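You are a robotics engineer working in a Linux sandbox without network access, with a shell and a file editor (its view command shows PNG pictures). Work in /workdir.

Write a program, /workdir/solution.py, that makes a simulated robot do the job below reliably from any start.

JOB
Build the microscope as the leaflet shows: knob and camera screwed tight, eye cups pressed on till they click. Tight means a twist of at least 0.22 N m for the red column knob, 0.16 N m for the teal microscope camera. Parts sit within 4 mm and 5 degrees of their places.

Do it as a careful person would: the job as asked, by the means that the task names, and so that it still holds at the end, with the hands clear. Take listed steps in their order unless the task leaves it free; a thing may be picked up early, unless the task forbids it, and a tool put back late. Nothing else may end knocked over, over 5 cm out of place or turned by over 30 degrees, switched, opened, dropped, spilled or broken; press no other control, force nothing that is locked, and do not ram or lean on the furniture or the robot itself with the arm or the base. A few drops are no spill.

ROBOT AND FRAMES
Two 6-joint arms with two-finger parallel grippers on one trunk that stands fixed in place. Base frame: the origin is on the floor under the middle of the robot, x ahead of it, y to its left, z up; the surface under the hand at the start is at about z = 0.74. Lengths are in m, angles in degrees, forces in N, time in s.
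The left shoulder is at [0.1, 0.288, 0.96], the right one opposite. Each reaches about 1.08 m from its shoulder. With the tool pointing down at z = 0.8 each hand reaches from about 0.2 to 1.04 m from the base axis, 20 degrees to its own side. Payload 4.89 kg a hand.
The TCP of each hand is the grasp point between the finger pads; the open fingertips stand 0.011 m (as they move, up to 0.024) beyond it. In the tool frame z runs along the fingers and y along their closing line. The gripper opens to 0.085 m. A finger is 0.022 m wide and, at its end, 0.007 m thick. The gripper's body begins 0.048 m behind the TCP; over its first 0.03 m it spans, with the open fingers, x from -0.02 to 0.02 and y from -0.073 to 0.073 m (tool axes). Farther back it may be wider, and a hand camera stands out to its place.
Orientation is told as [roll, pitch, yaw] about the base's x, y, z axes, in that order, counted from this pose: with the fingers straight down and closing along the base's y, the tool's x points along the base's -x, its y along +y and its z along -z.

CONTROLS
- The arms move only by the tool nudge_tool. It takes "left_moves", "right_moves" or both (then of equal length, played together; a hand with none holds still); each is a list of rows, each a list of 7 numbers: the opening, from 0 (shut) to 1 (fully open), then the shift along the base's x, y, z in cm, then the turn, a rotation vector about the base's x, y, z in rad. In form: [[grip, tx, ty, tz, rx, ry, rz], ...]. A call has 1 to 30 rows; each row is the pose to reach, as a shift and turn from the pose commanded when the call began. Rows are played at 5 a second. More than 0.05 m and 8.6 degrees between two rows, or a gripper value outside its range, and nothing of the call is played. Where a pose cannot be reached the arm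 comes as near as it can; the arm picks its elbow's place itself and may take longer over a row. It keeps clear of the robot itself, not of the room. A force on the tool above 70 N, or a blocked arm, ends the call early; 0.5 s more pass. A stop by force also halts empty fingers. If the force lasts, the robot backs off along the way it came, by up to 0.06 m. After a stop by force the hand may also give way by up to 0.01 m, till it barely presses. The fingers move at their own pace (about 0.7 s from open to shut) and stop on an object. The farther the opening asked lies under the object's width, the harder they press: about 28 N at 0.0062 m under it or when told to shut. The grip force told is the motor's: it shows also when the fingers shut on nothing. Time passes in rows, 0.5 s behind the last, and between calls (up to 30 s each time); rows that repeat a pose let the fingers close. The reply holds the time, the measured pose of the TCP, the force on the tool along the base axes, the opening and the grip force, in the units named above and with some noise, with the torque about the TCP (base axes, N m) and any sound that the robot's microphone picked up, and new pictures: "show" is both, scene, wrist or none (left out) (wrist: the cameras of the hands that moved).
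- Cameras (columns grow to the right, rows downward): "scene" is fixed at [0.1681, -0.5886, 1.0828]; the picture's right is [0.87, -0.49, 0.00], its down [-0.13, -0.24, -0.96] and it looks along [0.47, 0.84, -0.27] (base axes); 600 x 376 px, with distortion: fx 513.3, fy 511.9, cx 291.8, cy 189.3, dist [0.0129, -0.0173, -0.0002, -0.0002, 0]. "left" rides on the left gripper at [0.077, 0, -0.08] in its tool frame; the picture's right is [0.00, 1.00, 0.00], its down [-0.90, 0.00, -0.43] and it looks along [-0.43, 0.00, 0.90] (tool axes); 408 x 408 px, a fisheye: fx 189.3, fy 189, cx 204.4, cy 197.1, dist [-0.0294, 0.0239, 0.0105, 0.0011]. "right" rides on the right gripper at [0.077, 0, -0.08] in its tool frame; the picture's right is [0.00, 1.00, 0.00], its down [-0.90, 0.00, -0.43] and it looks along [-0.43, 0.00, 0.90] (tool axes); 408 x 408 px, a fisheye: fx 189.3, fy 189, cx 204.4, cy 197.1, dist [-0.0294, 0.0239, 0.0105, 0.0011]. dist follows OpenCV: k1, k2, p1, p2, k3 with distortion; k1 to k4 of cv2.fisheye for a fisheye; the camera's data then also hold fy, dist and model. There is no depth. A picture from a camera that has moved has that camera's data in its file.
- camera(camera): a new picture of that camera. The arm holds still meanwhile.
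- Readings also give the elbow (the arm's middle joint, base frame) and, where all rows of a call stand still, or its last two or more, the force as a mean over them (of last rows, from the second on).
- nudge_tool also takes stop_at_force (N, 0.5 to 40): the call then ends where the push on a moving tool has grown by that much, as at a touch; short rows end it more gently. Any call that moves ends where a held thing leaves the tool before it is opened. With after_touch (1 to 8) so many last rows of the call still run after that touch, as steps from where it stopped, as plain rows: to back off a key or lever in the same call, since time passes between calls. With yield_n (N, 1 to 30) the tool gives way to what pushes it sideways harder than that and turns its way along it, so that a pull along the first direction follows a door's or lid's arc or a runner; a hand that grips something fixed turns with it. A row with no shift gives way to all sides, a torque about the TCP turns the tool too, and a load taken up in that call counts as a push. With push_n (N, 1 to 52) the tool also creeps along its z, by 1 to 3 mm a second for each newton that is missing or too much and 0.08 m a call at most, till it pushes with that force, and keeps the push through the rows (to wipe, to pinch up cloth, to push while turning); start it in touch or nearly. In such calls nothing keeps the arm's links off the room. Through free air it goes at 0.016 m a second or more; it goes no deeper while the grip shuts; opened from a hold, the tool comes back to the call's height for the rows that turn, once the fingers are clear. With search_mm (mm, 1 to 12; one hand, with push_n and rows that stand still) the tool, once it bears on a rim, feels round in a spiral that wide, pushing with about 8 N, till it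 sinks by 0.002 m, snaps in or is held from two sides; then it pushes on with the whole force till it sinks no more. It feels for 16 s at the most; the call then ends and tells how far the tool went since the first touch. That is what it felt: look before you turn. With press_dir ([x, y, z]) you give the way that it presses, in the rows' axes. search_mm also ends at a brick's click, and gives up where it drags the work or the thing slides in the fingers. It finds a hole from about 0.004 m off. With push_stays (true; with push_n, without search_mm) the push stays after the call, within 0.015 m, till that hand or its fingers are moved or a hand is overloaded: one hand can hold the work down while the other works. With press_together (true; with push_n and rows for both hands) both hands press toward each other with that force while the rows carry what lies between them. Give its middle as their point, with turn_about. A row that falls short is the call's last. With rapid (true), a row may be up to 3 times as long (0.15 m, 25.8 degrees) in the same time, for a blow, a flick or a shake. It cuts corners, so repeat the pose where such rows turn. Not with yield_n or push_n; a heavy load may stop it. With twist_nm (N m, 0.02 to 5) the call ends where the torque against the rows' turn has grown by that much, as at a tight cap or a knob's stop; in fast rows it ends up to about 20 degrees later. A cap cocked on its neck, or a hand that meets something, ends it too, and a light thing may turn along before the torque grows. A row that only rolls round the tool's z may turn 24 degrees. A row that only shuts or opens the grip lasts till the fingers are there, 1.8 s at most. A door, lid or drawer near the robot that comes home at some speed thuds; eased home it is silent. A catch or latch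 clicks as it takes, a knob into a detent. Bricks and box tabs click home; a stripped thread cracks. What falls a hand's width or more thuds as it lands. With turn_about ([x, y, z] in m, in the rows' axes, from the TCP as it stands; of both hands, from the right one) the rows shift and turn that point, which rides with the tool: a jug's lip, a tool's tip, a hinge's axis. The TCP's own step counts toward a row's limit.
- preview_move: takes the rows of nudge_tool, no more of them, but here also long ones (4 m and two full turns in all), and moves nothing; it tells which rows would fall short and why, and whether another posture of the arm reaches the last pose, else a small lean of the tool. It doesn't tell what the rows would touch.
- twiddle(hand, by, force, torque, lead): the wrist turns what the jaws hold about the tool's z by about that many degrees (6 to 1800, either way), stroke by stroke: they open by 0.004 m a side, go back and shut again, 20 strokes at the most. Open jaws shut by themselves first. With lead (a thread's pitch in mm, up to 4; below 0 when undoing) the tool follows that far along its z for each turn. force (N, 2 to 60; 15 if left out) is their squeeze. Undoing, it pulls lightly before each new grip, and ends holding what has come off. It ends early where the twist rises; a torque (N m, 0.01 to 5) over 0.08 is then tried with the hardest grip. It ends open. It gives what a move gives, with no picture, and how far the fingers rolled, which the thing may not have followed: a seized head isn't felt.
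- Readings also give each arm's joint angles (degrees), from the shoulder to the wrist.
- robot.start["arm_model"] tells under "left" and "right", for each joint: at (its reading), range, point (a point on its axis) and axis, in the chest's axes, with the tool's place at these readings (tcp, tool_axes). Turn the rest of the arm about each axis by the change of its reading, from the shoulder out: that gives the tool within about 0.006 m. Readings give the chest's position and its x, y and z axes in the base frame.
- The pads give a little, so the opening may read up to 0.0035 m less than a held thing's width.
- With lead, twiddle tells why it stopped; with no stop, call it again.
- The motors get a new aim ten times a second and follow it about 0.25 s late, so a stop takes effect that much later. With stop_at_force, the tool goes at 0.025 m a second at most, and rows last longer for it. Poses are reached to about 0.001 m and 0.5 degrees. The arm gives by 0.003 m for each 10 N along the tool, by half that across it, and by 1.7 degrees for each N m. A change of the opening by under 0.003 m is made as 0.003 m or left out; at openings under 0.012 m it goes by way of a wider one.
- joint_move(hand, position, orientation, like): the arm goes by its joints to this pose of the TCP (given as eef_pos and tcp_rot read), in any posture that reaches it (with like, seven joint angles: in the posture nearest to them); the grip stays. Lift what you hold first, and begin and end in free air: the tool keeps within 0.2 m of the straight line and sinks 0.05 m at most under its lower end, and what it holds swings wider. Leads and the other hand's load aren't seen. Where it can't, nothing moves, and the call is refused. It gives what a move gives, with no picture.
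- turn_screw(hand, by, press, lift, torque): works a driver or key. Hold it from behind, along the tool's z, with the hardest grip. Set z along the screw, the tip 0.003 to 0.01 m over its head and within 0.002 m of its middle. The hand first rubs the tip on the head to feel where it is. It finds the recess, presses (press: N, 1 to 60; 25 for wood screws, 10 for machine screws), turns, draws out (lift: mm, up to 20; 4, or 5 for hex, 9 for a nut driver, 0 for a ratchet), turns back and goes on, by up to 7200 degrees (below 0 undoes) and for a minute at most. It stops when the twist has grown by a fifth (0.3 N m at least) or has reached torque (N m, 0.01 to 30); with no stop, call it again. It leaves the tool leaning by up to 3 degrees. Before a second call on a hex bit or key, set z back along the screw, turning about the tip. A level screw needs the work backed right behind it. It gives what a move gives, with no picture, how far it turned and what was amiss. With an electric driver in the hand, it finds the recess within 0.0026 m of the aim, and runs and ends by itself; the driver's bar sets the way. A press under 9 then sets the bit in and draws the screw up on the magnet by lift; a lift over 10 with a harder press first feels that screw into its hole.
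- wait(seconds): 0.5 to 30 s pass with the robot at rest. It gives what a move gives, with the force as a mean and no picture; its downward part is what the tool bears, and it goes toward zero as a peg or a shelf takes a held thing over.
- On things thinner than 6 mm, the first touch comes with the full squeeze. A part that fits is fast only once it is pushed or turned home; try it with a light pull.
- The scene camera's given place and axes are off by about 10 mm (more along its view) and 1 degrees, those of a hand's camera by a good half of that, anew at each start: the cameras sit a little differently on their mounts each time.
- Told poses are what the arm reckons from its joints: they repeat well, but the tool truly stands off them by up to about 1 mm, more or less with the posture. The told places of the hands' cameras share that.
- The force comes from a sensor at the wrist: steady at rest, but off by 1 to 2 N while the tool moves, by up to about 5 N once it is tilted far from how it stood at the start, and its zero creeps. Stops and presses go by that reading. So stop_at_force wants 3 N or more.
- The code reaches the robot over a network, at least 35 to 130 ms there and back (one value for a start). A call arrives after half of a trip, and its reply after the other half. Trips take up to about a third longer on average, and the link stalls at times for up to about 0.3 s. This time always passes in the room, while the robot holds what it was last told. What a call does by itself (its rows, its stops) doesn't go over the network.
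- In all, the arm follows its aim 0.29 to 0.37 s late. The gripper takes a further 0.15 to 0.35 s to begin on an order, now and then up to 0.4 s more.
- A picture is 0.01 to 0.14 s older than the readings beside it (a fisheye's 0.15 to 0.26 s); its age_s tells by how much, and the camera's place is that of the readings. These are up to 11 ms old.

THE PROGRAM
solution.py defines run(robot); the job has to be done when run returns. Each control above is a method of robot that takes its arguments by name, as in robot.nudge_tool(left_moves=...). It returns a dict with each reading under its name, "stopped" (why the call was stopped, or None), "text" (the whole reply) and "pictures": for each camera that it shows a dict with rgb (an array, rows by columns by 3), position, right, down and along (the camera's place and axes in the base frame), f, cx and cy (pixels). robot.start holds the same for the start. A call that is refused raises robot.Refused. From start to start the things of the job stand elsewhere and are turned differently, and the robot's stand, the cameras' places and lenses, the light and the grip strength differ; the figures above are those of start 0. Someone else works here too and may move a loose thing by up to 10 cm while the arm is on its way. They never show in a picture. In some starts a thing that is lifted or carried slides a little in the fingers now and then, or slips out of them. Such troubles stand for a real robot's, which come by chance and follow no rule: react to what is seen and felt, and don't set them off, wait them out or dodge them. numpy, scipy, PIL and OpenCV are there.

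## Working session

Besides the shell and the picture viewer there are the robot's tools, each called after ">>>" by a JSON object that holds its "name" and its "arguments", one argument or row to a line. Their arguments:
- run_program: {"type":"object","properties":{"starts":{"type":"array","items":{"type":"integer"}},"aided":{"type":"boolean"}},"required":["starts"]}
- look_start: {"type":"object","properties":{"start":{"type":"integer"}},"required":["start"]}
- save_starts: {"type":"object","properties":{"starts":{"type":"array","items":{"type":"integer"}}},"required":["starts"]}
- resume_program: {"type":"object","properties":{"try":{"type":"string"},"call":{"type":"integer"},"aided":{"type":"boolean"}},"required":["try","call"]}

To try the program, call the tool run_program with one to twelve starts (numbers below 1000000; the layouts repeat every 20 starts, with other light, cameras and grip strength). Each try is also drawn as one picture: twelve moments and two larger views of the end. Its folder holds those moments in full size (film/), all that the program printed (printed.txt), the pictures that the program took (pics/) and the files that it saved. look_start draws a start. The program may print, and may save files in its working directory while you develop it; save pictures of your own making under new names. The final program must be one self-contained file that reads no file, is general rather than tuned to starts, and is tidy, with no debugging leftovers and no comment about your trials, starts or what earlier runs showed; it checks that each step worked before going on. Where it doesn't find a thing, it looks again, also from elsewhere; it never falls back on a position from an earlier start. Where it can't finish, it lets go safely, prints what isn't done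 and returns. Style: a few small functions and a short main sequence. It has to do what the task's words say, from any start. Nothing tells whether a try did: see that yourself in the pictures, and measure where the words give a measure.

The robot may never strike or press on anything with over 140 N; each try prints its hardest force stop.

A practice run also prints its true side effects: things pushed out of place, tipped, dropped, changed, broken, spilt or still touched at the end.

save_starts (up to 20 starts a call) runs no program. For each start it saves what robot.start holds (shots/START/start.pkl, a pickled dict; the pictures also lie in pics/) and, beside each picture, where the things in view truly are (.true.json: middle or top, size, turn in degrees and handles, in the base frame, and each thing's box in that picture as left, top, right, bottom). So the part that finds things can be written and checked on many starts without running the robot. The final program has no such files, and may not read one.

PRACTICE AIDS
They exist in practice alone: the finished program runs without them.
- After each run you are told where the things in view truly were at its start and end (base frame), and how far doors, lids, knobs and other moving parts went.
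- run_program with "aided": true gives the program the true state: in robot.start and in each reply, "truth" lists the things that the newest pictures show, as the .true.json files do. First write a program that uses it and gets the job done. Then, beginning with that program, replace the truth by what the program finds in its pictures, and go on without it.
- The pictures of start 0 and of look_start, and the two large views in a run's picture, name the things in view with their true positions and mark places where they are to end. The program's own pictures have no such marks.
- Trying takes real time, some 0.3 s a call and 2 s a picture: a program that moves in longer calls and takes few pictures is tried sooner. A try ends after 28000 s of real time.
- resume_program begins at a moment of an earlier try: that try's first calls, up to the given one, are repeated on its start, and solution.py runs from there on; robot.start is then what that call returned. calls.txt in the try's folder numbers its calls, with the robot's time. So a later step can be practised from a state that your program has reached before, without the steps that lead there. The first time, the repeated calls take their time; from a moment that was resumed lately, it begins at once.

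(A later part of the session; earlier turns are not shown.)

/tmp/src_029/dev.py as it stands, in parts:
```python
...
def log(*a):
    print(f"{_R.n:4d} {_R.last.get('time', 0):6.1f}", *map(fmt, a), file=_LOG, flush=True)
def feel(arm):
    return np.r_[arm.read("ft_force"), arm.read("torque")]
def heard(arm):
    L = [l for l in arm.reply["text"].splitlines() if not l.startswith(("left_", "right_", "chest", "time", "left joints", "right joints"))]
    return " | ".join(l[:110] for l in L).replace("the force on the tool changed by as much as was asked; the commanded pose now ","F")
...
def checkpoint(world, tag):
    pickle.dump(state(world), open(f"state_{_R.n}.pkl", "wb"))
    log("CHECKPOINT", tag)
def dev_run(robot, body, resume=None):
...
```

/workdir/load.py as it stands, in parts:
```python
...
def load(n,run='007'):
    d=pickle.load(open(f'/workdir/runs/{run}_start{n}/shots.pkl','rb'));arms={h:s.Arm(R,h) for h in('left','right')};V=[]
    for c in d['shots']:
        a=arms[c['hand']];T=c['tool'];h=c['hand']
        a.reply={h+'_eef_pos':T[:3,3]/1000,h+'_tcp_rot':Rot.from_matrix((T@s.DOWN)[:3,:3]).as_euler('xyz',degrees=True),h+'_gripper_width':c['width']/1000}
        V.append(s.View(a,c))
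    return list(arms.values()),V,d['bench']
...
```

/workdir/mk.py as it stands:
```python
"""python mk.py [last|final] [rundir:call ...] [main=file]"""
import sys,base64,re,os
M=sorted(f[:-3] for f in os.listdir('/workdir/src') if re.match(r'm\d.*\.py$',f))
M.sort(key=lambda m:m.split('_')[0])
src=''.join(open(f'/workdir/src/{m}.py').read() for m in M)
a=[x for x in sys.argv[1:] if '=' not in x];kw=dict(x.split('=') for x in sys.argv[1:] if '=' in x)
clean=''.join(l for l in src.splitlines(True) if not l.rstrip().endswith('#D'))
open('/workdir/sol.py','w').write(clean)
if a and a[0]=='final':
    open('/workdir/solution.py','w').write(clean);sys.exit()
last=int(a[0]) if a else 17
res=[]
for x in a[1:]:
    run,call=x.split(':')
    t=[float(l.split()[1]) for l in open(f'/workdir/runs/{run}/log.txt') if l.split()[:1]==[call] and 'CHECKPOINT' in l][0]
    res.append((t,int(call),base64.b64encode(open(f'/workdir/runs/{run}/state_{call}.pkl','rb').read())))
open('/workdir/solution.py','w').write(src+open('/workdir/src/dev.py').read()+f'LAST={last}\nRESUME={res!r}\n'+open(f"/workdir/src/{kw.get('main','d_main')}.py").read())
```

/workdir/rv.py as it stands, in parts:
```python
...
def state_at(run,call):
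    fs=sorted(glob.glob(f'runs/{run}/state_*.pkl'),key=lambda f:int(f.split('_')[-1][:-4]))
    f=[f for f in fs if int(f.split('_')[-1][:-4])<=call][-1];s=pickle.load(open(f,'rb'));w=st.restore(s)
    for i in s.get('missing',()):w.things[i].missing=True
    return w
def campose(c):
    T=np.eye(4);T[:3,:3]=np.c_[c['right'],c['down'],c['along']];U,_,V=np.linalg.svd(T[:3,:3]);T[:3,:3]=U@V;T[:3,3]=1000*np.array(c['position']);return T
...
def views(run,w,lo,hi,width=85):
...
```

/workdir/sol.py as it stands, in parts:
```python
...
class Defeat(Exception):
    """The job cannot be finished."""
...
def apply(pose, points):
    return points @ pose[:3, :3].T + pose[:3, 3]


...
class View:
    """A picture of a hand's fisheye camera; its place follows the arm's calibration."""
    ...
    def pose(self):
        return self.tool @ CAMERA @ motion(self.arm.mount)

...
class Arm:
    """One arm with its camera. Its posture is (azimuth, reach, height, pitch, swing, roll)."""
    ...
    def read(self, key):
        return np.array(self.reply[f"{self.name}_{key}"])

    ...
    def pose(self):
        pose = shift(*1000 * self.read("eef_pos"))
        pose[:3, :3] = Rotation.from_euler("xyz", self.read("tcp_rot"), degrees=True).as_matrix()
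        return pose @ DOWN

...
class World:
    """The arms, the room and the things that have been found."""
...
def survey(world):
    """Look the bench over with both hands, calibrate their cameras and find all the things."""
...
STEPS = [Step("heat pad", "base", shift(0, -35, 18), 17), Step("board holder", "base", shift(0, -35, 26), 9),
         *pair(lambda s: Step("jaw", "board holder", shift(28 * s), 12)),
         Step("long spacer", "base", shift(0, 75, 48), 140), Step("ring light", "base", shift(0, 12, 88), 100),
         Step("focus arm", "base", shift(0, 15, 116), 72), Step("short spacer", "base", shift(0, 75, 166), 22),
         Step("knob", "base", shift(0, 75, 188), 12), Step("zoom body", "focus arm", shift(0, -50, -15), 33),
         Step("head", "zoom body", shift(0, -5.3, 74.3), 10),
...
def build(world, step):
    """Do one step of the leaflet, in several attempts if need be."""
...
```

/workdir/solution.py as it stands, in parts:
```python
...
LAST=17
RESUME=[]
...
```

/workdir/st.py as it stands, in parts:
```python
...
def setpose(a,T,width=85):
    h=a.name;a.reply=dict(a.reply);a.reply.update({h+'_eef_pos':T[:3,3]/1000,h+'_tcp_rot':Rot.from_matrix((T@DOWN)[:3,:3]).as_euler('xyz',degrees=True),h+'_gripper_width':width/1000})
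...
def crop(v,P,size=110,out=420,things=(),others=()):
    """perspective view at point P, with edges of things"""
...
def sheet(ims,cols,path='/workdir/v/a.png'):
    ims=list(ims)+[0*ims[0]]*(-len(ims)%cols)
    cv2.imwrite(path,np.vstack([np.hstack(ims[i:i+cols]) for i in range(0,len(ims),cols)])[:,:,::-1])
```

```bash
cd /workdir && for f in runs/0{16,17,18,21,31}*/log.txt; do awk -v f=${f:5:12} '/CHECKPOINT/{r=($0~/ring light/)} r&&/ plan /&&!/FERRY/{p=$8" "$9" "$10" "$11} r&&/gripped/{g=$6} r&&/ hold /{h=$4" "$9" "$NF} r&&/ lower /{printf "%s %s %s %s | %s\n", f,p,g,h, substr($0,13,125)}' $f; done | sed 's/stopped in row/S/' | cut -c1-200 | head -120
```

```text
016_start102 [-0.00 14.90 26.90 7.85 [39.40] 0.65 0.76 28.00 | lower 96 at [0.25 0.16 97.44 0.10 0.20 -0.29] [0.10 0.20 2.60 0.11 -0.15 0.01] 
016_start102 [-0.00 14.90 26.90 7.85 [39.40] 0.65 0.76 28.00 | lower -3 at [0.11 0.29 -0.29 0.20 0.10 -0.21] [0.30 0.50 1.40 -0.01 -0.02 0.03] S 5 (left hand): 
016_start104 [-8.32 63.00 36.61 0.00 [27.00] 0.70 0.75 39.90 | lower 96 at [0.51 -0.02 97.85 0.35 -0.30 0.12] [2.30 -3.80 5.40 -0.01 0.09 -0.07] 
016_start104 [-8.32 63.00 36.61 0.00 [27.00] 0.70 0.75 39.90 | lower -3 at [1.04 0.54 0.11 0.35 -0.10 0.12] [1.60 -1.90 1.50 0.17 0.15 -0.11] S 5 (left hand): 
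016_start105 [-0.00 14.90 26.90 7.85 [21.30] 0.73 0.75 28.00 | lower 96 at [0.03 0.32 97.69 0.20 0.00 -0.03] [-0.30 -2.10 2.80 0.09 -0.28 0.01] 
016_start105 [-0.00 14.90 26.90 7.85 [21.30] 0.73 0.75 28.00 | lower -3 at [0.11 0.87 -0.03 0.30 0.00 -0.03] [1.50 -1.30 0.70 0.12 0.08 0.02] S 5 (left hand): 
016_start109 [-0.00 11.89 27.68 15.69 [28.50] 0.77 0.76 28.00 | lower 96 at [-0.54 0.04 95.99 0.10 -0.00 0.04] [-0.90 0.10 -1.50 -0.01 -0.18 0.00] 
016_start109 [-0.00 11.89 27.68 15.69 [28.50] 0.77 0.76 28.00 | lower -3 at [-0.24 0.48 -0.32 0.60 -0.00 0.04] [-1.40 -0.10 5.40 0.03 -0.34 0.03] 
016_start114 [8.32 63.00 36.61 46.59 [26.90] 0.78 0.81 40.10 | lower 96 at [-0.89 -0.20 95.59 0.26 -0.10 -0.15] [1.70 2.40 -0.30 0.11 0.08 0.11] 
016_start114 [8.32 63.00 36.61 46.59 [26.90] 0.78 0.81 40.10 | lower -3 at [-0.68 -0.43 0.19 0.09 -0.10 -0.05] [1.20 2.00 5.80 0.05 0.25 0.17] 
016_start115 [-0.00 14.90 26.90 7.85 [32.40] 0.65 0.76 27.90 | lower 96 at [-0.48 0.18 97.23 0.20 -0.00 -0.17] [1.20 0.20 2.00 -0.16 -0.03 -0.08] 
016_start115 [-0.00 14.90 26.90 7.85 [32.40] 0.65 0.76 27.90 | lower -3 at [-0.42 0.68 -0.61 0.40 -0.00 -0.27] [1.00 -0.10 1.00 -0.04 0.00 -0.04] S 5 (left hand): 
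016_start116 [-0.00 11.89 27.68 15.69 [29.70] 0.76 0.76 27.90 | lower 96 at [0.11 0.26 96.24 0.00 0.00 0.05] [1.80 0.20 -1.60 0.02 -0.01 0.07] 
016_start116 [-0.00 11.89 27.68 15.69 [29.70] 0.76 0.76 27.90 | lower -3 at [0.13 0.11 -0.22 0.30 -0.00 0.05] [1.30 0.80 3.60 -0.02 -0.09 0.08] 
016_start117 [-0.00 14.90 26.90 7.85 [43.10] 0.71 0.75 28.00 | lower 96 at [-0.26 0.30 97.24 0.60 0.10 -0.29] [0.10 1.30 2.40 0.12 -0.11 0.08] 
016_start117 [-0.00 14.90 26.90 7.85 [43.10] 0.71 0.75 28.00 | lower -3 at [-0.42 0.73 -0.78 1.10 0.09 -0.09] [2.00 1.90 4.50 0.16 -0.16 0.25] 
018_start200 [8.32 63.00 36.61 0.00 [32.00] 0.74 0.76 40.00 | lower 96 at [0.38 0.29 96.98 0.26 -0.40 0.30] [0.50 -1.80 2.10 -0.03 -0.02 0.02] 
018_start200 [8.32 63.00 36.61 0.00 [32.00] 0.74 0.76 40.00 | lower -3 at [1.10 0.01 -0.71 0.26 -0.30 0.20] [1.30 -6.60 6.60 0.09 0.07 -0.01] 
018_start201 [-0.00 6.90 26.90 7.85 [30.80] 0.58 0.74 28.10 | lower 96 at [-0.23 0.60 96.03 -0.10 -0.10 -0.11] [2.10 -1.10 -0.10 -0.01 -0.04 -0.06] 
018_start201 [-0.00 6.90 26.90 7.85 [30.80] 0.58 0.74 28.10 | lower -3 at [-0.14 0.53 -0.41 0.20 -0.10 -0.01] [0.20 -1.80 6.70 0.05 -0.22 -0.05] 
018_start202 [-0.00 14.90 26.90 7.85 [27.60] 0.67 0.72 27.90 | lower 96 at [0.13 0.00 96.36 0.20 0.29 -0.26] [1.80 -0.10 -0.50 -0.15 -0.10 0.00] 
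018_start202 [-0.00 14.90 26.90 7.85 [27.60] 0.67 0.72 27.90 | lower -3 at [0.02 0.05 -0.01 0.10 0.29 -0.26] [1.10 0.70 1.40 -0.15 0.01 0.00] S 5 (left hand): 
018_start203 [-0.00 11.89 27.68 15.69 [30.90] 0.71 0.72 28.00 | lower 96 at [0.06 0.47 95.84 -0.50 -0.00 0.01] [1.20 0.00 -0.30 -0.01 0.17 0.05] 
018_start203 [-0.00 11.89 27.68 15.69 [30.90] 0.71 0.72 28.00 | lower -3 at [-0.07 0.36 -0.09 0.10 0.00 0.01] [-0.10 -0.80 6.80 0.09 -0.09 0.06] 
018_start206 [-0.00 14.90 26.90 7.85 [23.30] 0.74 0.83 28.10 | lower 96 at [-0.12 0.23 97.31 0.50 -0.10 0.02] [2.10 0.80 1.30 -0.11 -0.09 0.00] 
018_start206 [-0.00 14.90 26.90 7.85 [23.30] 0.74 0.83 28.10 | lower -3 at [0.07 1.13 -0.64 0.70 -0.10 0.12] [7.50 1.10 5.00 -0.05 -0.12 0.06] 
018_start216 [-0.00 11.89 27.68 15.69 [43.10] 0.54 0.70 SLID | lower 96 at [0.03 0.06 96.10 -0.09 -0.02 -0.05] [0.10 -0.10 -0.10 -0.02 -0.05 0.01] 
018_start216 [-0.00 11.89 27.68 15.69 [43.10] 0.54 0.70 SLID | lower -3 at [0.45 0.59 0.12 0.31 -0.11 -0.09] [-1.20 0.20 5.90 -0.09 -0.10 0.01] 
018_start217 [-0.00 11.89 27.68 15.69 [31.80] 0.61 0.70 28.00 | lower 96 at [0.57 -0.20 97.00 0.00 -0.28 0.01] [1.80 -1.20 0.50 0.07 -0.04 -0.04] 
018_start217 [-0.00 11.89 27.68 15.69 [31.80] 0.61 0.70 28.00 | lower -3 at [0.24 0.23 -0.36 0.30 -0.09 -0.12] [-0.60 -1.50 4.30 0.15 -0.12 0.04] 
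018_start219 [-0.00 11.89 27.68 15.69 [29.90] 0.55 0.64 27.90 | lower 96 at [0.37 0.24 97.57 0.40 -0.37 0.17] [-0.40 -1.70 3.30 -0.21 -0.39 -0.10] hardest press of base, trunk o
018_start219 [-0.00 11.89 27.68 15.69 [29.90] 0.55 0.64 27.90 | lower -3 at [0.69 1.06 -0.81 0.80 -0.09 0.17] [2.90 -1.60 5.70 -0.01 -0.14 -0.13] hardest press of base, trunk o
021_start204 [-8.32 63.00 36.61 0.00 [41.90] 0.67 0.67 40.00 | lower 96 at [-0.16 0.28 97.84 0.09 -0.10 -0.27] [1.50 -1.50 3.60 -0.04 -0.05 -0.04] 
021_start204 [-8.32 63.00 36.61 0.00 [41.90] 0.67 0.67 40.00 | lower -3 at [0.16 0.11 0.24 0.09 -0.10 -0.17] [0.80 -1.10 1.30 0.11 -0.05 0.00] S 5 (left hand): 
021_start205 [-0.00 14.90 26.90 7.85 [28.70] 0.64 0.70 28.00 | lower 96 at [0.09 0.69 95.68 0.30 0.10 0.10] [2.50 -0.80 0.00 -0.03 -0.02 -0.01] 
021_start205 [-0.00 14.90 26.90 7.85 [28.70] 0.64 0.70 28.00 | lower -3 at [0.53 0.96 -0.20 0.20 0.20 0.12] [1.50 0.30 0.30 -0.03 0.04 0.01] S 4 (left hand): 
021_start207 [-0.00 22.90 26.90 7.85 [23.50] 0.71 0.73 27.90 | lower 96 at [-0.16 0.24 96.57 -0.10 0.20 -0.22] [0.10 -1.10 0.00 0.18 0.02 0.05] 
021_start207 [-0.00 22.90 26.90 7.85 [23.50] 0.71 0.73 27.90 | lower -3 at [-0.25 0.13 -0.21 0.10 0.20 0.08] [1.10 -0.70 2.40 0.15 0.08 0.09] S 5 (left hand): 
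021_start208 [-0.00 9.07 27.66 23.51 [43.80] 0.68 0.69 28.00 | lower 96 at [0.31 -0.31 95.91 0.10 0.09 0.03] [-1.10 -0.20 1.50 0.00 0.04 0.01] 
021_start208 [-0.00 9.07 27.66 23.51 [43.80] 0.68 0.69 28.00 | lower -3 at [0.50 -0.28 -0.27 0.60 0.09 0.03] [-2.50 0.00 7.40 0.01 -0.12 0.03] 
021_start209 [-0.00 11.89 27.68 15.69 [28.50] 0.58 0.65 28.10 | lower 96 at [-0.13 0.36 95.49 0.10 0.38 -0.12] [0.60 0.10 -0.70 -0.03 0.11 0.03] 
021_start209 [-0.00 11.89 27.68 15.69 [28.50] 0.58 0.65 28.10 | lower -3 at [-0.27 0.46 -0.19 0.50 0.28 -0.06] [-1.00 -0.50 5.20 -0.06 -0.14 0.02] 
021_start210 [-8.32 63.00 36.61 0.00 [34.80] 0.19 0.60 SLID | lower 96 at [-1.20 0.27 96.28 0.18 0.58 -0.12] [1.60 1.70 1.20 0.25 0.01 -0.07] 
021_start210 [-8.32 63.00 36.61 0.00 [34.80] 0.19 0.60 SLID | lower -3 at [-1.38 0.69 0.74 0.26 0.18 -0.17] [0.70 -0.90 1.40 0.17 0.01 -0.02] S 5 (left hand): 
021_start211 [-0.00 14.90 26.90 7.85 [34.80] 0.73 0.72 28.10 | lower 96 at [0.16 0.49 97.14 0.30 -0.40 -0.16] [2.20 0.50 1.30 -0.01 -0.25 -0.03] 
021_start211 [-0.00 14.90 26.90 7.85 [34.80] 0.73 0.72 28.10 | lower -3 at [-0.28 0.98 -0.46 0.30 -0.30 -0.04] [1.00 0.50 1.20 -0.04 -0.17 -0.03] S 5 (left hand): 
021_start212 [-8.32 63.00 36.61 0.00 [38.80] 0.68 0.73 40.00 | lower 96 at [0.38 -0.52 98.30 -0.26 -0.10 -0.18] [0.80 -0.50 3.10 0.30 -0.07 0.10] 
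021_start212 [-8.32 63.00 36.61 0.00 [38.80] 0.68 0.73 40.00 | lower -3 at [0.77 -0.72 0.49 -0.17 -0.00 -0.03] [0.30 -1.70 0.70 0.30 -0.03 0.11] S 5 (right hand):
021_start213 [-0.00 11.89 27.68 15.69 [44.60] 0.65 0.75 28.10 | lower 96 at [0.05 0.16 96.38 -0.30 0.09 -0.07] [-0.90 0.80 0.10 -0.11 -0.11 -0.01] 
021_start213 [-0.00 11.89 27.68 15.69 [44.60] 0.65 0.75 28.10 | lower -3 at [-0.23 0.07 -0.10 0.10 -0.00 -0.10] [-0.70 0.40 1.30 -0.10 -0.08 0.01] S 5 (left hand): 
021_start214 [8.32 63.00 36.61 46.59 [30.40] 0.73 0.72 40.00 | lower 96 at [0.22 -0.07 97.91 0.00 0.30 0.07] [-2.00 0.20 3.30 0.08 -0.01 -0.05] 
021_start214 [8.32 63.00 36.61 46.59 [30.40] 0.73 0.72 40.00 | lower -3 at [0.07 -0.10 0.22 0.00 0.40 0.27] [-0.80 0.00 -0.30 0.07 -0.12 -0.08] S 5 (left hand): 
021_start215 [-0.00 14.90 26.90 7.85 [28.70] 0.74 0.75 28.10 | lower 96 at [-0.31 0.70 97.61 0.30 0.39 -0.14] [2.70 1.30 2.10 0.00 -0.20 0.04] 
021_start215 [-0.00 14.90 26.90 7.85 [28.70] 0.74 0.75 28.10 | lower -3 at [-0.29 1.20 74.81 0.30 0.39 0.06] [4.40 0.80 1.20 0.06 0.02 0.05] S 11 (left hand):
021_start215 [-0.00 14.90 26.90 7.85 [28.70] 0.74 0.75 28.10 | lower 63.50 at [-0.05 1.33 66.63 0.60 0.30 0.85] [-0.20 0.30 7.60 0.06 0.07 0.01] 
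021_start215 [-0.00 14.90 26.90 7.85 [28.70] 0.74 0.75 28.10 | lower -3 at [-0.05 1.29 66.40 0.30 0.30 0.85] [0.10 0.30 1.80 0.02 0.10 0.01] S 3 (left hand): 
021_start215 [-0.00 14.90 26.90 7.85 [28.70] 0.74 0.75 28.10 | lower 53.53 at [-0.40 1.16 56.66 1.30 0.29 0.55] [-0.10 0.80 7.40 -0.02 0.19 -0.04] 
021_start215 [-0.00 14.90 26.90 7.85 [28.70] 0.74 0.75 28.10 | lower -3 at [-0.30 1.02 56.43 1.00 0.29 0.55] [1.90 0.50 0.50 -0.01 0.26 -0.05] S 3 (left hand): 
021_start215 [-0.00 14.90 26.90 7.85 [28.70] 0.74 0.75 28.10 | lower 116 at [-2.26 1.26 115.69 1.60 0.06 -1.79] [-0.20 0.60 -1.20 -0.04 -0.03 -0.04] 
021_start215 [-0.00 14.90 26.90 7.85 [28.80] 0.69 0.76 28.10 | lower 96 at [0.52 0.58 96.87 0.60 0.29 0.09] [2.30 0.10 2.20 -0.05 -0.23 0.01] 
021_start215 [-0.00 14.90 26.90 7.85 [28.80] 0.69 0.76 28.10 | lower -3 at [0.72 1.03 -0.86 0.70 0.20 0.37] [3.20 0.70 6.00 -0.13 -0.15 -0.08] 
021_start218 [-8.32 63.00 36.61 0.00 [23.60] 0.71 0.70 40.00 | lower 96 at [0.58 0.58 95.13 0.00 -0.00 0.07] [4.20 -1.20 1.40 0.09 -0.18 -0.05] 
021_start218 [-8.32 63.00 36.61 0.00 [23.60] 0.71 0.70 40.00 | lower -3 at [0.17 0.87 0.13 0.00 -0.00 0.07] [0.60 0.30 1.80 0.05 -0.05 0.04] S 4 (left hand): 
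031_start400 [8.32 63.00 36.61 0.00 [33.60] 0.68 0.74 40.00 | lower 96 at [0.48 -0.45 96.32 -0.09 -0.00 0.18] [1.40 -0.60 -0.70 0.03 0.11 0.11] 
031_start400 [8.32 63.00 36.61 0.00 [33.60] 0.68 0.74 40.00 | lower -3 at [0.53 -0.39 -0.38 -0.00 0.00 0.13] [0.90 -0.60 0.50 -0.08 0.03 0.08] S 5 (left hand): 
031_start401 [-0.00 11.89 27.68 15.69 [37.90] 0.74 0.74 28.00 | lower 96 at [-0.16 0.57 95.66 0.40 -0.38 -0.07] [1.30 1.20 -0.70 0.09 -0.17 0.06] 
031_start401 [-0.00 11.89 27.68 15.69 [37.90] 0.74 0.74 28.00 | lower -3 at [-0.04 0.75 -0.82 0.80 -0.29 -0.23] [4.00 -0.50 5.40 0.21 -0.23 0.02] 
031_start402 [-0.00 14.90 26.90 7.85 [41.00] 0.67 0.73 27.90 | lower 96 at [0.10 0.78 96.30 -0.10 -0.10 -0.19] [0.70 0.30 -0.90 -0.06 -0.25 -0.03] 
031_start402 [-0.00 14.90 26.90 7.85 [41.00] 0.67 0.73 27.90 | lower -3 at [0.15 1.03 -0.18 0.20 -0.00 -0.17] [-1.60 0.10 5.70 0.00 -0.32 0.01] 
031_start403 [-0.00 11.89 27.68 15.69 [22.80] 0.66 0.75 28.00 | lower 96 at [0.04 0.65 95.86 0.30 -0.19 -0.14] [0.40 -0.50 0.10 0.02 0.07 0.01] 
031_start403 [-0.00 11.89 27.68 15.69 [22.80] 0.66 0.75 28.00 | lower -3 at [0.29 1.26 -0.98 1.00 0.00 -0.07] [2.30 -0.70 5.20 0.16 -0.13 0.06] 
031_start404 [-8.32 63.00 36.61 0.00 [27.10] 0.73 0.75 39.90 | lower 96 at [0.39 0.69 95.72 0.17 -0.20 -0.15] [0.10 -1.30 0.00 0.03 -0.05 0.00] 
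031_start404 [-8.32 63.00 36.61 0.00 [27.10] 0.73 0.75 39.90 | lower -3 at [0.84 0.52 0.29 -0.00 -0.10 -0.05] [-0.70 -1.90 1.40 0.16 -0.03 0.01] S 4 (left hand): 
031_start405 [-0.00 14.90 26.90 7.85 [24.00] 0.67 0.72 28.10 | lower 96 at [0.01 0.14 95.35 0.10 -0.10 -0.07] [1.20 0.80 0.50 0.01 0.07 0.08] 
031_start405 [-0.00 14.90 26.90 7.85 [24.00] 0.67 0.72 28.10 | lower -3 at [-0.17 0.52 -0.34 0.50 -0.10 0.03] [0.40 -0.90 6.70 0.00 -0.17 -0.01] 
031_start406 [-0.00 14.90 26.90 7.85 [38.20] 0.71 0.66 28.00 | lower 96 at [-0.35 0.33 96.62 -0.10 -0.20 0.05] [2.80 0.10 -1.10 0.13 0.09 0.11] 
031_start406 [-0.00 14.90 26.90 7.85 [38.20] 0.71 0.66 28.00 | lower -3 at [-0.38 0.27 -0.06 0.20 -0.10 0.06] [0.50 0.50 3.70 0.05 0.06 0.05] 
031_start407 [-0.00 22.90 26.90 7.85 [27.90] 0.65 0.67 28.10 | lower 96 at [-0.22 0.68 95.24 0.30 0.10 0.01] [-0.60 -0.10 -0.50 0.01 -0.06 -0.01] 
031_start407 [-0.00 22.90 26.90 7.85 [27.90] 0.65 0.67 28.10 | lower -3 at [-0.44 0.59 -0.09 0.10 -0.10 -0.03] [-2.60 0.60 5.40 -0.10 -0.21 -0.02] 
031_start408 [-0.00 9.07 27.66 23.51 [24.60] 0.18 0.58 SLID | lower 96 at [0.34 -0.59 96.96 0.08 -0.26 -0.05] [-1.10 -3.10 4.00 0.37 0.20 0.25] 
031_start416 [-0.00 14.90 26.90 7.85 [27.00] 0.75 0.71 28.10 | lower 96 at [0.30 0.11 96.19 -0.10 -0.10 -0.32] [0.20 0.40 0.00 -0.07 0.00 0.01] 
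031_start416 [-0.00 14.90 26.90 7.85 [27.00] 0.75 0.71 28.10 | lower -3 at [0.34 0.19 -0.21 0.30 -0.10 -0.22] [-1.80 1.00 6.50 -0.08 -0.20 0.01] 
031_start419 [-0.00 11.89 27.68 15.69 [33.60] 0.57 0.64 28.10 | lower 96 at [-0.27 -0.12 96.23 -0.00 -0.19 -0.20] [-1.00 0.70 -0.10 -0.04 -0.05 -0.02] 
031_start419 [-0.00 11.89 27.68 15.69 [33.60] 0.57 0.64 28.10 | lower -3 at [-0.19 -0.12 -0.35 0.40 -0.09 -0.16] [-3.10 1.50 5.80 -0.04 -0.11 -0.03] 
```

```bash
cd /workdir && export OMP_NUM_THREADS=1 OPENBLAS_NUM_THREADS=1 && cat > src/d_ring.py <<'E'
_send = Arm.send
def send(self, steps, **options):
    try:
        return _send(self, steps, **options)
    finally:
        log("   sent", len(steps), options, "pose", self.pose[:3, 3], "w", self.width, self.read("grip_force"), feel(self), heard(self)[:200])
Arm.send = send
def body(robot, world):
    if world is None:
        world = World(robot)
        survey(world)
        pickle.dump([dict(v.lens, hand=v.arm.name, tool=v.tool, width=v.width) for v in world.views], open("views.pkl", "wb"))
    for step in STEPS[len(world.built) - 1:LAST]:
        build(world, step)
    checkpoint(world, "end")
def tidy(world, step, seat, _tidy=tidy):
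    if step.part == "ring light" and world.tried:
        raise Defeat("stop")
    _tidy(world, step, seat)
def run(robot):
    dev_run(robot, body, RESUME)
E
python mk.py 6 031_start417:163 031_start408:171 main=d_ring && echo ok; sed -n 1,60p runs/031_start417/log.txt | cut -c1-200
```

```text
ok
  24   52.6 found base 0.29 [729.14 250.91 740.00 -0.00 -0.00 -93.03]
  24   52.6 found heat pad 0.66 [875.02 50.19 740.00 0.00 0.00 113.95]
  24   52.6 found focus arm 0.41 [785.17 426.58 740.00 -0.00 -0.00 -91.48]
  24   52.6 found ring light 0.37 [767.33 523.96 740.00 0.00 0.00 -89.32]
  24   52.6 found zoom body 0.32 [552.54 330.60 740.00 0.00 0.00 33.65]
  24   52.6 found head 0.42 [940.57 -115.31 740.00 0.00 0.00 79.71]
  24   52.6 found board holder 0.37 [612.44 621.61 740.00 0.00 0.00 174.33]
  24   52.6 found knob 0.69 [731.22 111.86 740.00 0.00 0.00 0.00]
  24   52.6 found camera 0.46 [631.73 -14.09 740.00 0.00 0.00 19.62]
  24   52.6 found jaw 0.39 [583.18 487.55 740.00 0.00 0.00 135.24]
  24   52.6 found jaw 0.32 [853.98 599.50 740.00 0.00 0.00 89.93]
  24   52.6 found long spacer 0.52 [547.19 181.92 740.00 0.00 0.00 68.75]
  24   52.6 found eyepiece 0.46 [710.31 -125.69 740.00 0.00 0.00 0.01]
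  24   52.6 found eyepiece 0.39 [756.02 14.53 740.00 0.00 0.00 -0.00]
  24   52.6 found short spacer 0.56 [663.65 97.08 740.00 0.00 0.00 62.86]
  24   52.6 found adapter 0.31 [896.44 198.98 740.00 0.00 0.00 -0.00]
  24   52.6 found eye cup 0.41 [842.41 -94.15 740.00 0.00 0.00 0.00]
  24   52.6 found eye cup 0.41 [650.51 -84.97 740.00 0.00 0.00 0.00]
  33   90.2 adjust 0.63 [-0.44 -0.08 -0.49 -0.12 -0.04 -0.29]
  33   90.2 CHECKPOINT ==== heat pad
  33   90.2 plan 1.45 left heat pad [0.00 0.00 22.59 0.00 0.00 0.00] 50  0.00 0.00
  35  101.2 rival 157.00 153.00 [-0.04 -0.01 0.00 -0.00 -0.00 -179.98]
  35  101.2 before grasp 0.85 [0.90 -0.83 0.00 0.00 0.00 -0.23]
  38  109.0 gripped None 49.90 [43.60] [0.20 0.00 -0.20 0.05 0.03 0.00] [0.36 -0.24 0.19 0.01 0.22 0.24]
  42  119.3 hold 0.14 34.43 [0.10 -0.69] loose 0.23 56.49 [0.04 -0.14 -0.83 0.00 -0.21 1.26] 49.90 SLID
  42  119.3 stack 0.37 [0.05 -0.52 0.00 0.00 0.00 0.16]
  45  127.9 lower -3 at [-0.08 -0.80 2.23 -0.50 -0.01 -0.05] [0.70 0.10 0.30 -0.07 0.00 -0.01] stopped in row 24 (left hand):
  48  131.5 on seat 1 0.08 [-0.02 0.11 5.97 -0.10 0.02 0.18]
  57  153.6 on seat 5 0.07 [-0.01 0.07 6.31 -0.51 -0.09 0.31]
  57  153.6 TROUBLE the heat pad does not sit right
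  57  153.6 CHECKPOINT ==== heat pad
  66  176.0 on seat 4 0.06 [0.06 -0.20 7.16 0.11 -0.36 -0.19]
  75  198.3 again heat pad 0.66 [0.17 0.13 0.08 0.08 0.07 0.07 0.06 0.04 0.04 0.03 0.02 0.01 0.44 0.17] [698.72 322.43 767.60] 26.22 [5.31 69.39 9.60 -26.15 2.20 1.54]
  84  237.8 again heat pad 0.66 [0.17 0.14 0.09 0.08 0.07 0.07 0.06 0.06 0.04 0.03 0.02 0.01 0.49 0.13] [698.79 322.67 767.57] 26.13 [5.38 69.62 9.57 -26.08 1.94 1.75]
  84  237.8 plan 0.61 left heat pad [0.00 0.00 22.59 0.00 0.00 0.00] 50  26.13 0.00
  86  274.3 before grasp 0.88 [0.20 -0.00 0.00 -0.00 -0.00 -0.03]
  89  281.3 gripped None 49.90 [43.60] [0.00 0.30 -0.30 0.00 -0.02 -0.01] [0.18 -0.39 0.06 -0.13 -0.32 0.24]
  92  285.9 hold 0.85 206.00 [-0.59 0.67] loose 0.70 170.00 [0.01 0.60 -0.03 -0.00 -0.04 0.21] 49.90 
  92  285.9 stack 0.45 [0.17 0.11 0.00 0.00 0.00 -0.14]
  95  294.4 lower -3 at [0.33 -0.30 0.90 0.01 -0.08 0.28] [0.70 -0.40 0.30 0.04 0.05 0.01] stopped in row 23 (left hand):
  98  297.8 on seat 1 0.91 [-0.22 -0.73 1.67 0.32 0.21 -0.21]
  98  297.8 released 0.92 [0.02 -0.58 0.12 0.02 -0.14 -0.10]
  98  297.8 CHECKPOINT ==== board holder
  98  297.8 plan 7.18 left board holder [-0.00 -8.37 29.19 23.51 -23.51 87.75] 39.30  0.00 0.00
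 100  303.1 rival 174.19 173.65 [-0.01 -0.01 0.00 0.00 0.00 179.99]
 100  303.1 before grasp 0.55 [-0.20 0.73 0.00 0.00 0.00 -0.18]
 103  310.9 gripped None 39.10 [43.70] [0.50 -1.80 0.80 0.10 0.03 -0.03] [0.38 0.25 0.59 0.23 0.33 -0.12]
 106  316.8 hold 0.65 213.58 [-0.02 0.29] loose 0.69 224.36 [0.03 0.39 -0.08 0.02 -0.26 0.03] 39.10 
 106  316.8 stack 0.49 [-0.21 -0.13 0.00 0.00 0.00 -0.07]
 109  322.5 lower -3 at [-0.34 0.93 6.34 0.20 -0.09 -0.09] [3.40 -2.50 -1.60 0.00 -0.01 0.14] stopped in row 9 (left hand): 
 110  328.5 search [0.11 1.66 -0.02 -0.20 0.09 0.01] [0.00 -0.60 1.50 -0.06 0.08 -0.09] the left tool went since the first touch: [0.0007, -0.0006, -0.0001] | stopped in row 3 (left hand): it sank and
 111  330.2 lower -3 at [-0.02 1.60 -0.01 -0.10 0.09 0.21] [-0.40 0.20 7.50 0.00 0.18 -0.10] 
 114  334.2 on seat 1 0.68 [0.02 -0.09 0.03 0.25 0.03 0.14]
 114  334.2 released 0.68 [0.04 -0.04 -0.03 0.12 -0.03 0.12]
 114  334.2 CHECKPOINT ==== jaw
 114  334.2 plan 2.93 left jaw [5.69 0.00 39.54 0.00 20.00 0.00] 40  0.00 0.06
 116  340.8 rival 49.33 65.40 [1.86 -2.24 0.00 0.00 0.00 178.71]
 116  340.8 before grasp 0.54 [0.41 -0.02 0.00 0.00 0.00 -1.89]
 119  347.8 gripped None 40.50 [43.90] [0.70 -1.30 -0.30 0.19 0.13 -0.02] [-0.02 0.27 0.04 -0.00 -0.00 0.03]
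 122  353.5 hold 0.41 61.37 [-0.28 -0.30] loose 0.44 68.34 [0.22 -0.37 -0.47 0.11 -0.16 -0.30] 40.50 
```

>>> {"name": "resume_program", "arguments": {
  "try": "031_start417",
  "call": 163
}}

```text
refused: try: one of 027_start305, 028_start316, 029_start312, 030_start301, 031_start405, 031_start406, 031_start407, 031_start404, 031_start419, 031_start416, 031_start402, 031_start400
```

```bash
cd /workdir && python mk.py 6 main=d_ring
```

```text
(no output)
```

>>> {"name": "run_program", "arguments": {
  "starts": [417,408]
}}

```text
start 417: the program ran to its end; ended at 281 s after 114 calls; force stops 0; side effects: none; picture: runs/032_start417/film.png
truly, at the start (base frame, m): microscope base middle [0.729, 0.251, 0.84], turned -93.0 degrees; white heat pad middle [0.875, 0.051, 0.744], turned -66.0 degrees; blue board holder middle [0.612, 0.621, 0.746], turned 174.0 degrees; beige jaw middle [0.854, 0.599, 0.752], turned -90.0 degrees; beige jaw middle [0.582, 0.487, 0.752], turned 134.0 degrees; long spacer middle [0.546, 0.182, 0.76], turned -111.0 degrees; ring light middle [0.767, 0.524, 0.754], turned -89.0 degrees; focus arm middle [0.785, 0.426, 0.765], turned -91.0 degrees; short spacer middle [0.663, 0.097, 0.751], turned -27.0 degrees; zoom body middle [0.552, 0.331, 0.782], turned -146.0 degrees; binocular head middle [0.942, -0.115, 0.77], turned 80.0 degrees; eyepiece middle [0.71, -0.126, 0.764], turned -68.0 degrees; eyepiece middle [0.756, 0.014, 0.764], turned 28.0 degrees; camera adapter middle [0.897, 0.199, 0.761], turned -167.0 degrees; red column knob middle [0.731, 0.112, 0.748], turned 35.0 degrees; rubber eye cup middle [0.842, -0.095, 0.747], turned -27.0 degrees
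truly, at the end (base frame, m): microscope base middle [0.729, 0.251, 0.84], turned -93.0 degrees; white heat pad middle [0.694, 0.253, 0.762], turned 87.0 degrees; blue board holder middle [0.694, 0.253, 0.772], turned 87.0 degrees; beige jaw middle [0.695, 0.281, 0.778], turned -93.0 degrees; beige jaw middle [0.692, 0.224, 0.778], turned 87.0 degrees; long spacer middle [0.804, 0.247, 0.808], turned -93.0 degrees; ring light middle [0.77, 0.226, 0.796], turned -130.0 degrees; focus arm middle [0.785, 0.426, 0.765], turned -91.0 degrees; short spacer middle [0.663, 0.097, 0.751], turned -27.0 degrees; binocular head middle [0.942, -0.115, 0.77], turned 80.0 degrees; eyepiece middle [0.71, -0.126, 0.764], turned -68.0 degrees; eyepiece middle [0.756, 0.014, 0.764], turned 28.0 degrees; camera adapter middle [0.897, 0.199, 0.761], turned -167.0 degrees; red column knob middle [0.731, 0.112, 0.748], turned 35.0 degrees; rubber eye cup middle [0.842, -0.095, 0.747], turned -27.0 degrees; rubber eye cup middle [0.649, -0.085, 0.747], turned 39.0 degrees
ring light: the ring light slipped out of the hand
Traceback (most recent call last):
  File "solution.py", line 1727, in dev_run
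    body(_R, world)
    ~~~~^^^^^^^^^^^
  File "solution.py", line 1748, in body
    build(world, step)
    ~~~~~^^^^^^^^^^^^^
  File "solution.py", line 1625, in build
    tidy(world, step, host_of(world, step).pose @ step.seat)
    ~~~~^^^^^^^^^^^^^^^^^^^^^^^^^^^^^^^^^^^^^^^^^^^^^^^^^^^^
  File "solution.py", line 1752, in tidy
    raise Defeat("stop")
<run_path>.Defeat: stop

calls 114 cpu 35 MB 323

start 408: the program ran to its end; ended at 457 s after 184 calls; force stops 0; side effects: none; picture: runs/032_start408/film.png
truly, at the start (base frame, m): microscope base middle [0.724, 0.234, 0.84], turned -87.0 degrees; white heat pad middle [0.864, 0.063, 0.744], turned -93.0 degrees; blue board holder middle [0.641, 0.595, 0.746], turned 162.0 degrees; beige jaw middle [0.595, 0.383, 0.752], turned 8.0 degrees; beige jaw middle [0.571, 0.513, 0.752], turned 154.0 degrees; long spacer middle [0.57, 0.147, 0.76], turned 149.0 degrees; ring light middle [0.85, 0.593, 0.754], turned 42.0 degrees; focus arm middle [0.831, 0.384, 0.765], turned -86.0 degrees; short spacer middle [0.722, -0.163, 0.751], turned 162.0 degrees; zoom body middle [0.559, 0.028, 0.782], turned 165.0 degrees; binocular head middle [0.996, -0.058, 0.77], turned 166.0 degrees; eyepiece middle [0.698, -0.078, 0.764], turned 34.0 degrees; eyepiece middle [0.763, -0.047, 0.764], turned -92.0 degrees; camera adapter middle [0.658, 0.391, 0.761], turned -6.0 degrees; red column knob middle [0.853, -0.151, 0.748], turned 115.0 degrees; rubber eye cup middle [0.615, -0.118, 0.747], turned 100.0 degrees
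truly, at the end (base frame, m): microscope base middle [0.724, 0.234, 0.84], turned -87.0 degrees; white heat pad middle [0.689, 0.233, 0.762], turned -87.0 degrees; blue board holder middle [0.689, 0.232, 0.772], turned 92.0 degrees; beige jaw middle [0.69, 0.204, 0.778], turned -88.0 degrees; beige jaw middle [0.688, 0.26, 0.778], turned 92.0 degrees; long spacer middle [0.798, 0.238, 0.808], turned -177.0 degrees; ring light middle [0.736, 0.235, 0.841], turned -87.0 degrees; focus arm middle [0.831, 0.384, 0.765], turned -86.0 degrees; short spacer middle [0.722, -0.163, 0.751], turned 162.0 degrees; zoom body middle [0.559, 0.028, 0.782], turned 165.0 degrees; binocular head middle [0.996, -0.058, 0.77], turned 166.0 degrees; eyepiece middle [0.698, -0.078, 0.764], turned 34.0 degrees; eyepiece middle [0.763, -0.047, 0.764], turned -92.0 degrees; camera adapter middle [0.658, 0.391, 0.761], turned -6.0 degrees; red column knob middle [0.853, -0.151, 0.748], turned 115.0 degrees; rubber eye cup middle [0.615, -0.118, 0.747], turned 100.0 degrees
heat pad: the heat pad slipped out of the hand
board holder: the hand did not get hold of the board holder
jaw: the jaw did not go in
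calls 184 cpu 45 MB 308
```

```bash
cd /workdir; for s in 408 417; do echo "=== $s"; grep -E "TROUBLE|SLID" runs/032_start$s/log.txt | cut -c1-150; awk '/==== ring light/{f=1} f' runs/032_start$s/log.txt | sed -E 's/\[[0-9. ]{100,}\]/[..]/' | cut -c1-330; done
```

```text
=== 408
  37  103.1 TROUBLE the heat pad slipped out of the hand
  66  170.2 TROUBLE the hand did not get hold of the board holder
 106  284.0 TROUBLE the jaw did not go in
 168  413.3 CHECKPOINT ==== ring light
 168  413.3 plan 5.16 left ring light [-0.00 9.07 27.66 23.51 -23.51 87.75] 28.20  0.00 0.00
 169  423.7    sent 30 {} pose [871.70 568.20 841.60] w 40.00 [0.10] [-2.10 0.90 -2.40 -0.05 -0.18 -0.10] 
 170  423.7 rival 328.09 329.04 [0.00 0.00 0.00 0.00 0.00 -0.00]
 170  423.7 before grasp 0.80 [-0.36 -0.11 0.00 0.00 0.00 -0.05]
 171  425.4    sent 3 {} pose [864.90 575.70 823.70] w 40.00 [0.00] [-1.80 0.80 -2.10 -0.06 -0.17 -0.08] 
 172  428.9    sent 5 {'stop_at_force': 6} pose [843.80 599.40 768.10] w 40.00 [0.20] [-2.20 0.70 -2.40 -0.02 -0.18 -0.09] 
 173  430.7    sent 2 {} pose [843.90 599.40 768.20] w 28.00 [24.70] [-1.60 0.20 -2.30 0.07 -0.13 -0.11] 
 173  430.7 gripped None 28.00 [24.70] [-1.60 0.20 -2.30 0.07 -0.13 -0.11] [-0.61 0.19 -0.54 0.08 -0.39 0.03]
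 174  432.2    sent 4 {} pose [843.60 599.40 808.20] w 28.00 [24.50] [-1.70 0.50 -3.60 0.03 -0.10 -0.10] 
 175  438.8    sent 29 {} pose [744.70 235.10 972.10] w 28.00 [25.10] [-0.10 -2.80 1.60 0.33 0.20 0.23] 
 176  438.8 hold 0.65 336.62 [-0.22 0.36] loose 0.75 389.01 [-0.27 0.17 -0.38 -0.00 0.15 -0.01] 28.00 
 176  438.8 stack 0.72 [0.35 0.55 0.00 0.00 0.00 0.04]
 177  440.3    sent 2 {} pose [744.60 233.70 970.20] w 28.00 [24.80] [0.00 -2.80 1.70 0.33 0.20 0.24] 
 178  441.9    sent 4 {} pose [744.20 234.30 957.50] w 28.00 [25.00] [0.30 -3.00 1.60 0.36 0.23 0.25] 
 179  444.0    sent 7 {'stop_at_force': 8} pose [744.50 234.30 952.60] w 28.00 [24.80] [0.00 -2.60 1.50 0.39 0.20 0.28] 
 179  444.0 lower 96 at [-0.11 0.04 96.47 0.30 0.17 0.03] [0.00 -2.60 1.50 0.39 0.20 0.28] 
 180  450.7    sent 30 {'stop_at_force': 8} pose [744.80 234.50 865.00] w 28.00 [24.80] [0.10 -2.90 1.50 0.36 0.20 0.27] 
 181  452.6    sent 5 {'stop_at_force': 8} pose [744.50 234.50 855.60] w 28.00 [25.10] [-0.30 -2.50 8.00 0.35 0.07 0.28] 
 181  452.6 lower -3 at [-0.26 0.15 -0.56 0.50 0.08 0.08] [-0.30 -2.50 8.00 0.35 0.07 0.28] 
 182  454.5    sent 2 {} pose [744.50 234.50 855.60] w 40.00 [0.00] [0.70 -2.80 2.70 0.32 0.30 0.24] 
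 183  456.4    sent 6 {} pose [701.10 231.60 925.30] w 40.00 [0.10] [0.10 -2.80 1.90 0.33 0.18 0.21] 
 184  456.4 on seat 1 0.80 [-0.00 0.33 -1.04 0.99 -0.14 -0.38]
 184  456.4 released 0.79 [0.02 -0.37 -0.25 0.20 -0.09 -0.27]
 184  456.4 CHECKPOINT end
=== 417
 114  280.8 TROUBLE the ring light slipped out of the hand
 107  264.5 CHECKPOINT ==== ring light
 107  264.5 plan 3.54 left ring light [-0.00 11.89 27.68 15.69 -15.69 89.00] 28.20  0.00 0.00
 108  269.0    sent 12 {} pose [749.10 524.00 847.00] w 40.70 [0.00] [0.50 0.60 0.30 -0.09 0.06 -0.04] 
 109  269.0 rival 243.47 244.41 [0.00 0.00 0.00 0.00 0.00 0.00]
 109  269.0 before grasp 0.58 [0.27 -0.24 0.00 0.00 0.00 0.05]
 110  270.7    sent 2 {} pose [756.90 523.80 829.10] w 40.70 [0.00] [0.20 0.30 1.00 -0.03 0.07 -0.03] 
 111  274.4    sent 5 {'stop_at_force': 6} pose [778.50 524.40 767.40] w 40.70 [0.10] [0.40 0.20 0.70 -0.04 0.08 0.00] 
 112  276.0    sent 2 {} pose [778.50 524.40 767.50] w 28.10 [43.60] [-0.90 -0.30 2.00 -0.09 0.15 0.00] 
 112  276.0 gripped None 28.10 [43.60] [-0.90 -0.30 2.00 -0.09 0.15 0.00] [0.18 -0.14 0.18 0.09 0.00 0.00]
 113  277.6    sent 4 {} pose [778.80 524.50 807.90] w 28.10 [43.40] [0.10 0.00 -0.30 -0.01 0.03 -0.02] 
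 114  280.8 SOUND heard: thud
 114  280.8 STOPPED heard: thud | stopped in row 13 (left hand): the held thing left the tool; the commanded pose is now the measured one 0.00
 114  280.8 HEARD heard: thud | stopped in row 13 (left hand): the held thing left the tool; the commanded pose is now the measured one [-3.05 523.39 204.19 -20.20 0.15 0.14]
 114  280.8    sent 13 {} pose [752.70 249.50 971.60] w 0.00 [29.00] [1.10 0.30 0.60 -0.03 0.16 -0.02] heard: thud | stopped in row 13 (left hand): the held thing left the tool; the commanded pose is now the measured one
 114  280.8 TROUBLE the ring light slipped out of the hand
 114  280.8 CHECKPOINT ==== ring light
 114  280.8 Traceback (most recent call last):
  File "solution.py", line 1727, in dev_run
    body(_R, world)
    ~~~~^^^^^^^^^^^
  File "solution.py", line 1748, in body
    build(world, step)
    ~~~~~^^^^^^^^^^^^^
  File "solution.py", line 1625, in build
    tidy(world, step, host_of(world, step).pose @ step.seat)
    ~~~~^^^^^^^^^^^^^^^^^^^^^^^^^^^^^^^^^^^^^^^^^^^^^^^^^^^^
  File "solution.py", line 1752, in tidy
    raise Defeat("stop")
<run_path>.Defeat: stop
```

```bash
cd /workdir && export OMP_NUM_THREADS=1 OPENBLAS_NUM_THREADS=1 && cat >> rv.py <<'E'
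def fviews(run,w,lo,hi,width=85):
    told={}
    for c in pickle.load(open(f'runs/{run}/views.pkl','rb'))[2:]:told[c['hand']]=inv(c['tool'])@campose(c)
    V=[]
    for f in sorted(glob.glob(f'runs/{run}/pics/*.json')):
        n=int(f.split('/')[-1][:3])
        if lo<=n<=hi:
            c=json.load(open(f));c['rgb']=cv2.imread(f[:-4]+'png')[:,:,::-1].copy();h=f.split('_')[-1][:-5];a=w.arms[h=='right']
            st.setpose(a,campose(c)@inv(told[h]),width);V.append(View(a,c));V[-1].n=n
    return V
E
ls runs/031_start417/pics | grep png | cut -c1-3 | tr '\n' ' '; python - <<'E'
from rv import *
from st import *
w=state_at('031_start417',174);V=fviews('031_start417',w,210,234,0)
P=apply(w.built[0].pose,np.array([-25,0,40.]))
ims=[crop(v,P,200,400) for v in V[:8]]
w=state_at('031_start408',183);V=fviews('031_start408',w,220,230,0)
P=apply(w.built[0].pose,np.array([0,30,190.]))
ims+=[crop(v,P,200,400) for v in V[:4]]
sheet(ims,4)
E
```

```text
000 000 000 004 006 009 012 014 017 021 023 026 028 031 034 036 039 043 046 055 062 065 067 070 074 076 079 081 085 087 090 092 096 099 101 103 107 110 116 123 125 132 141 144 150 159 163 169 178 180 187 196 198 204 210 212 214 217 220 222 224 227 230 232 234 237 240 242 244 247 
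```

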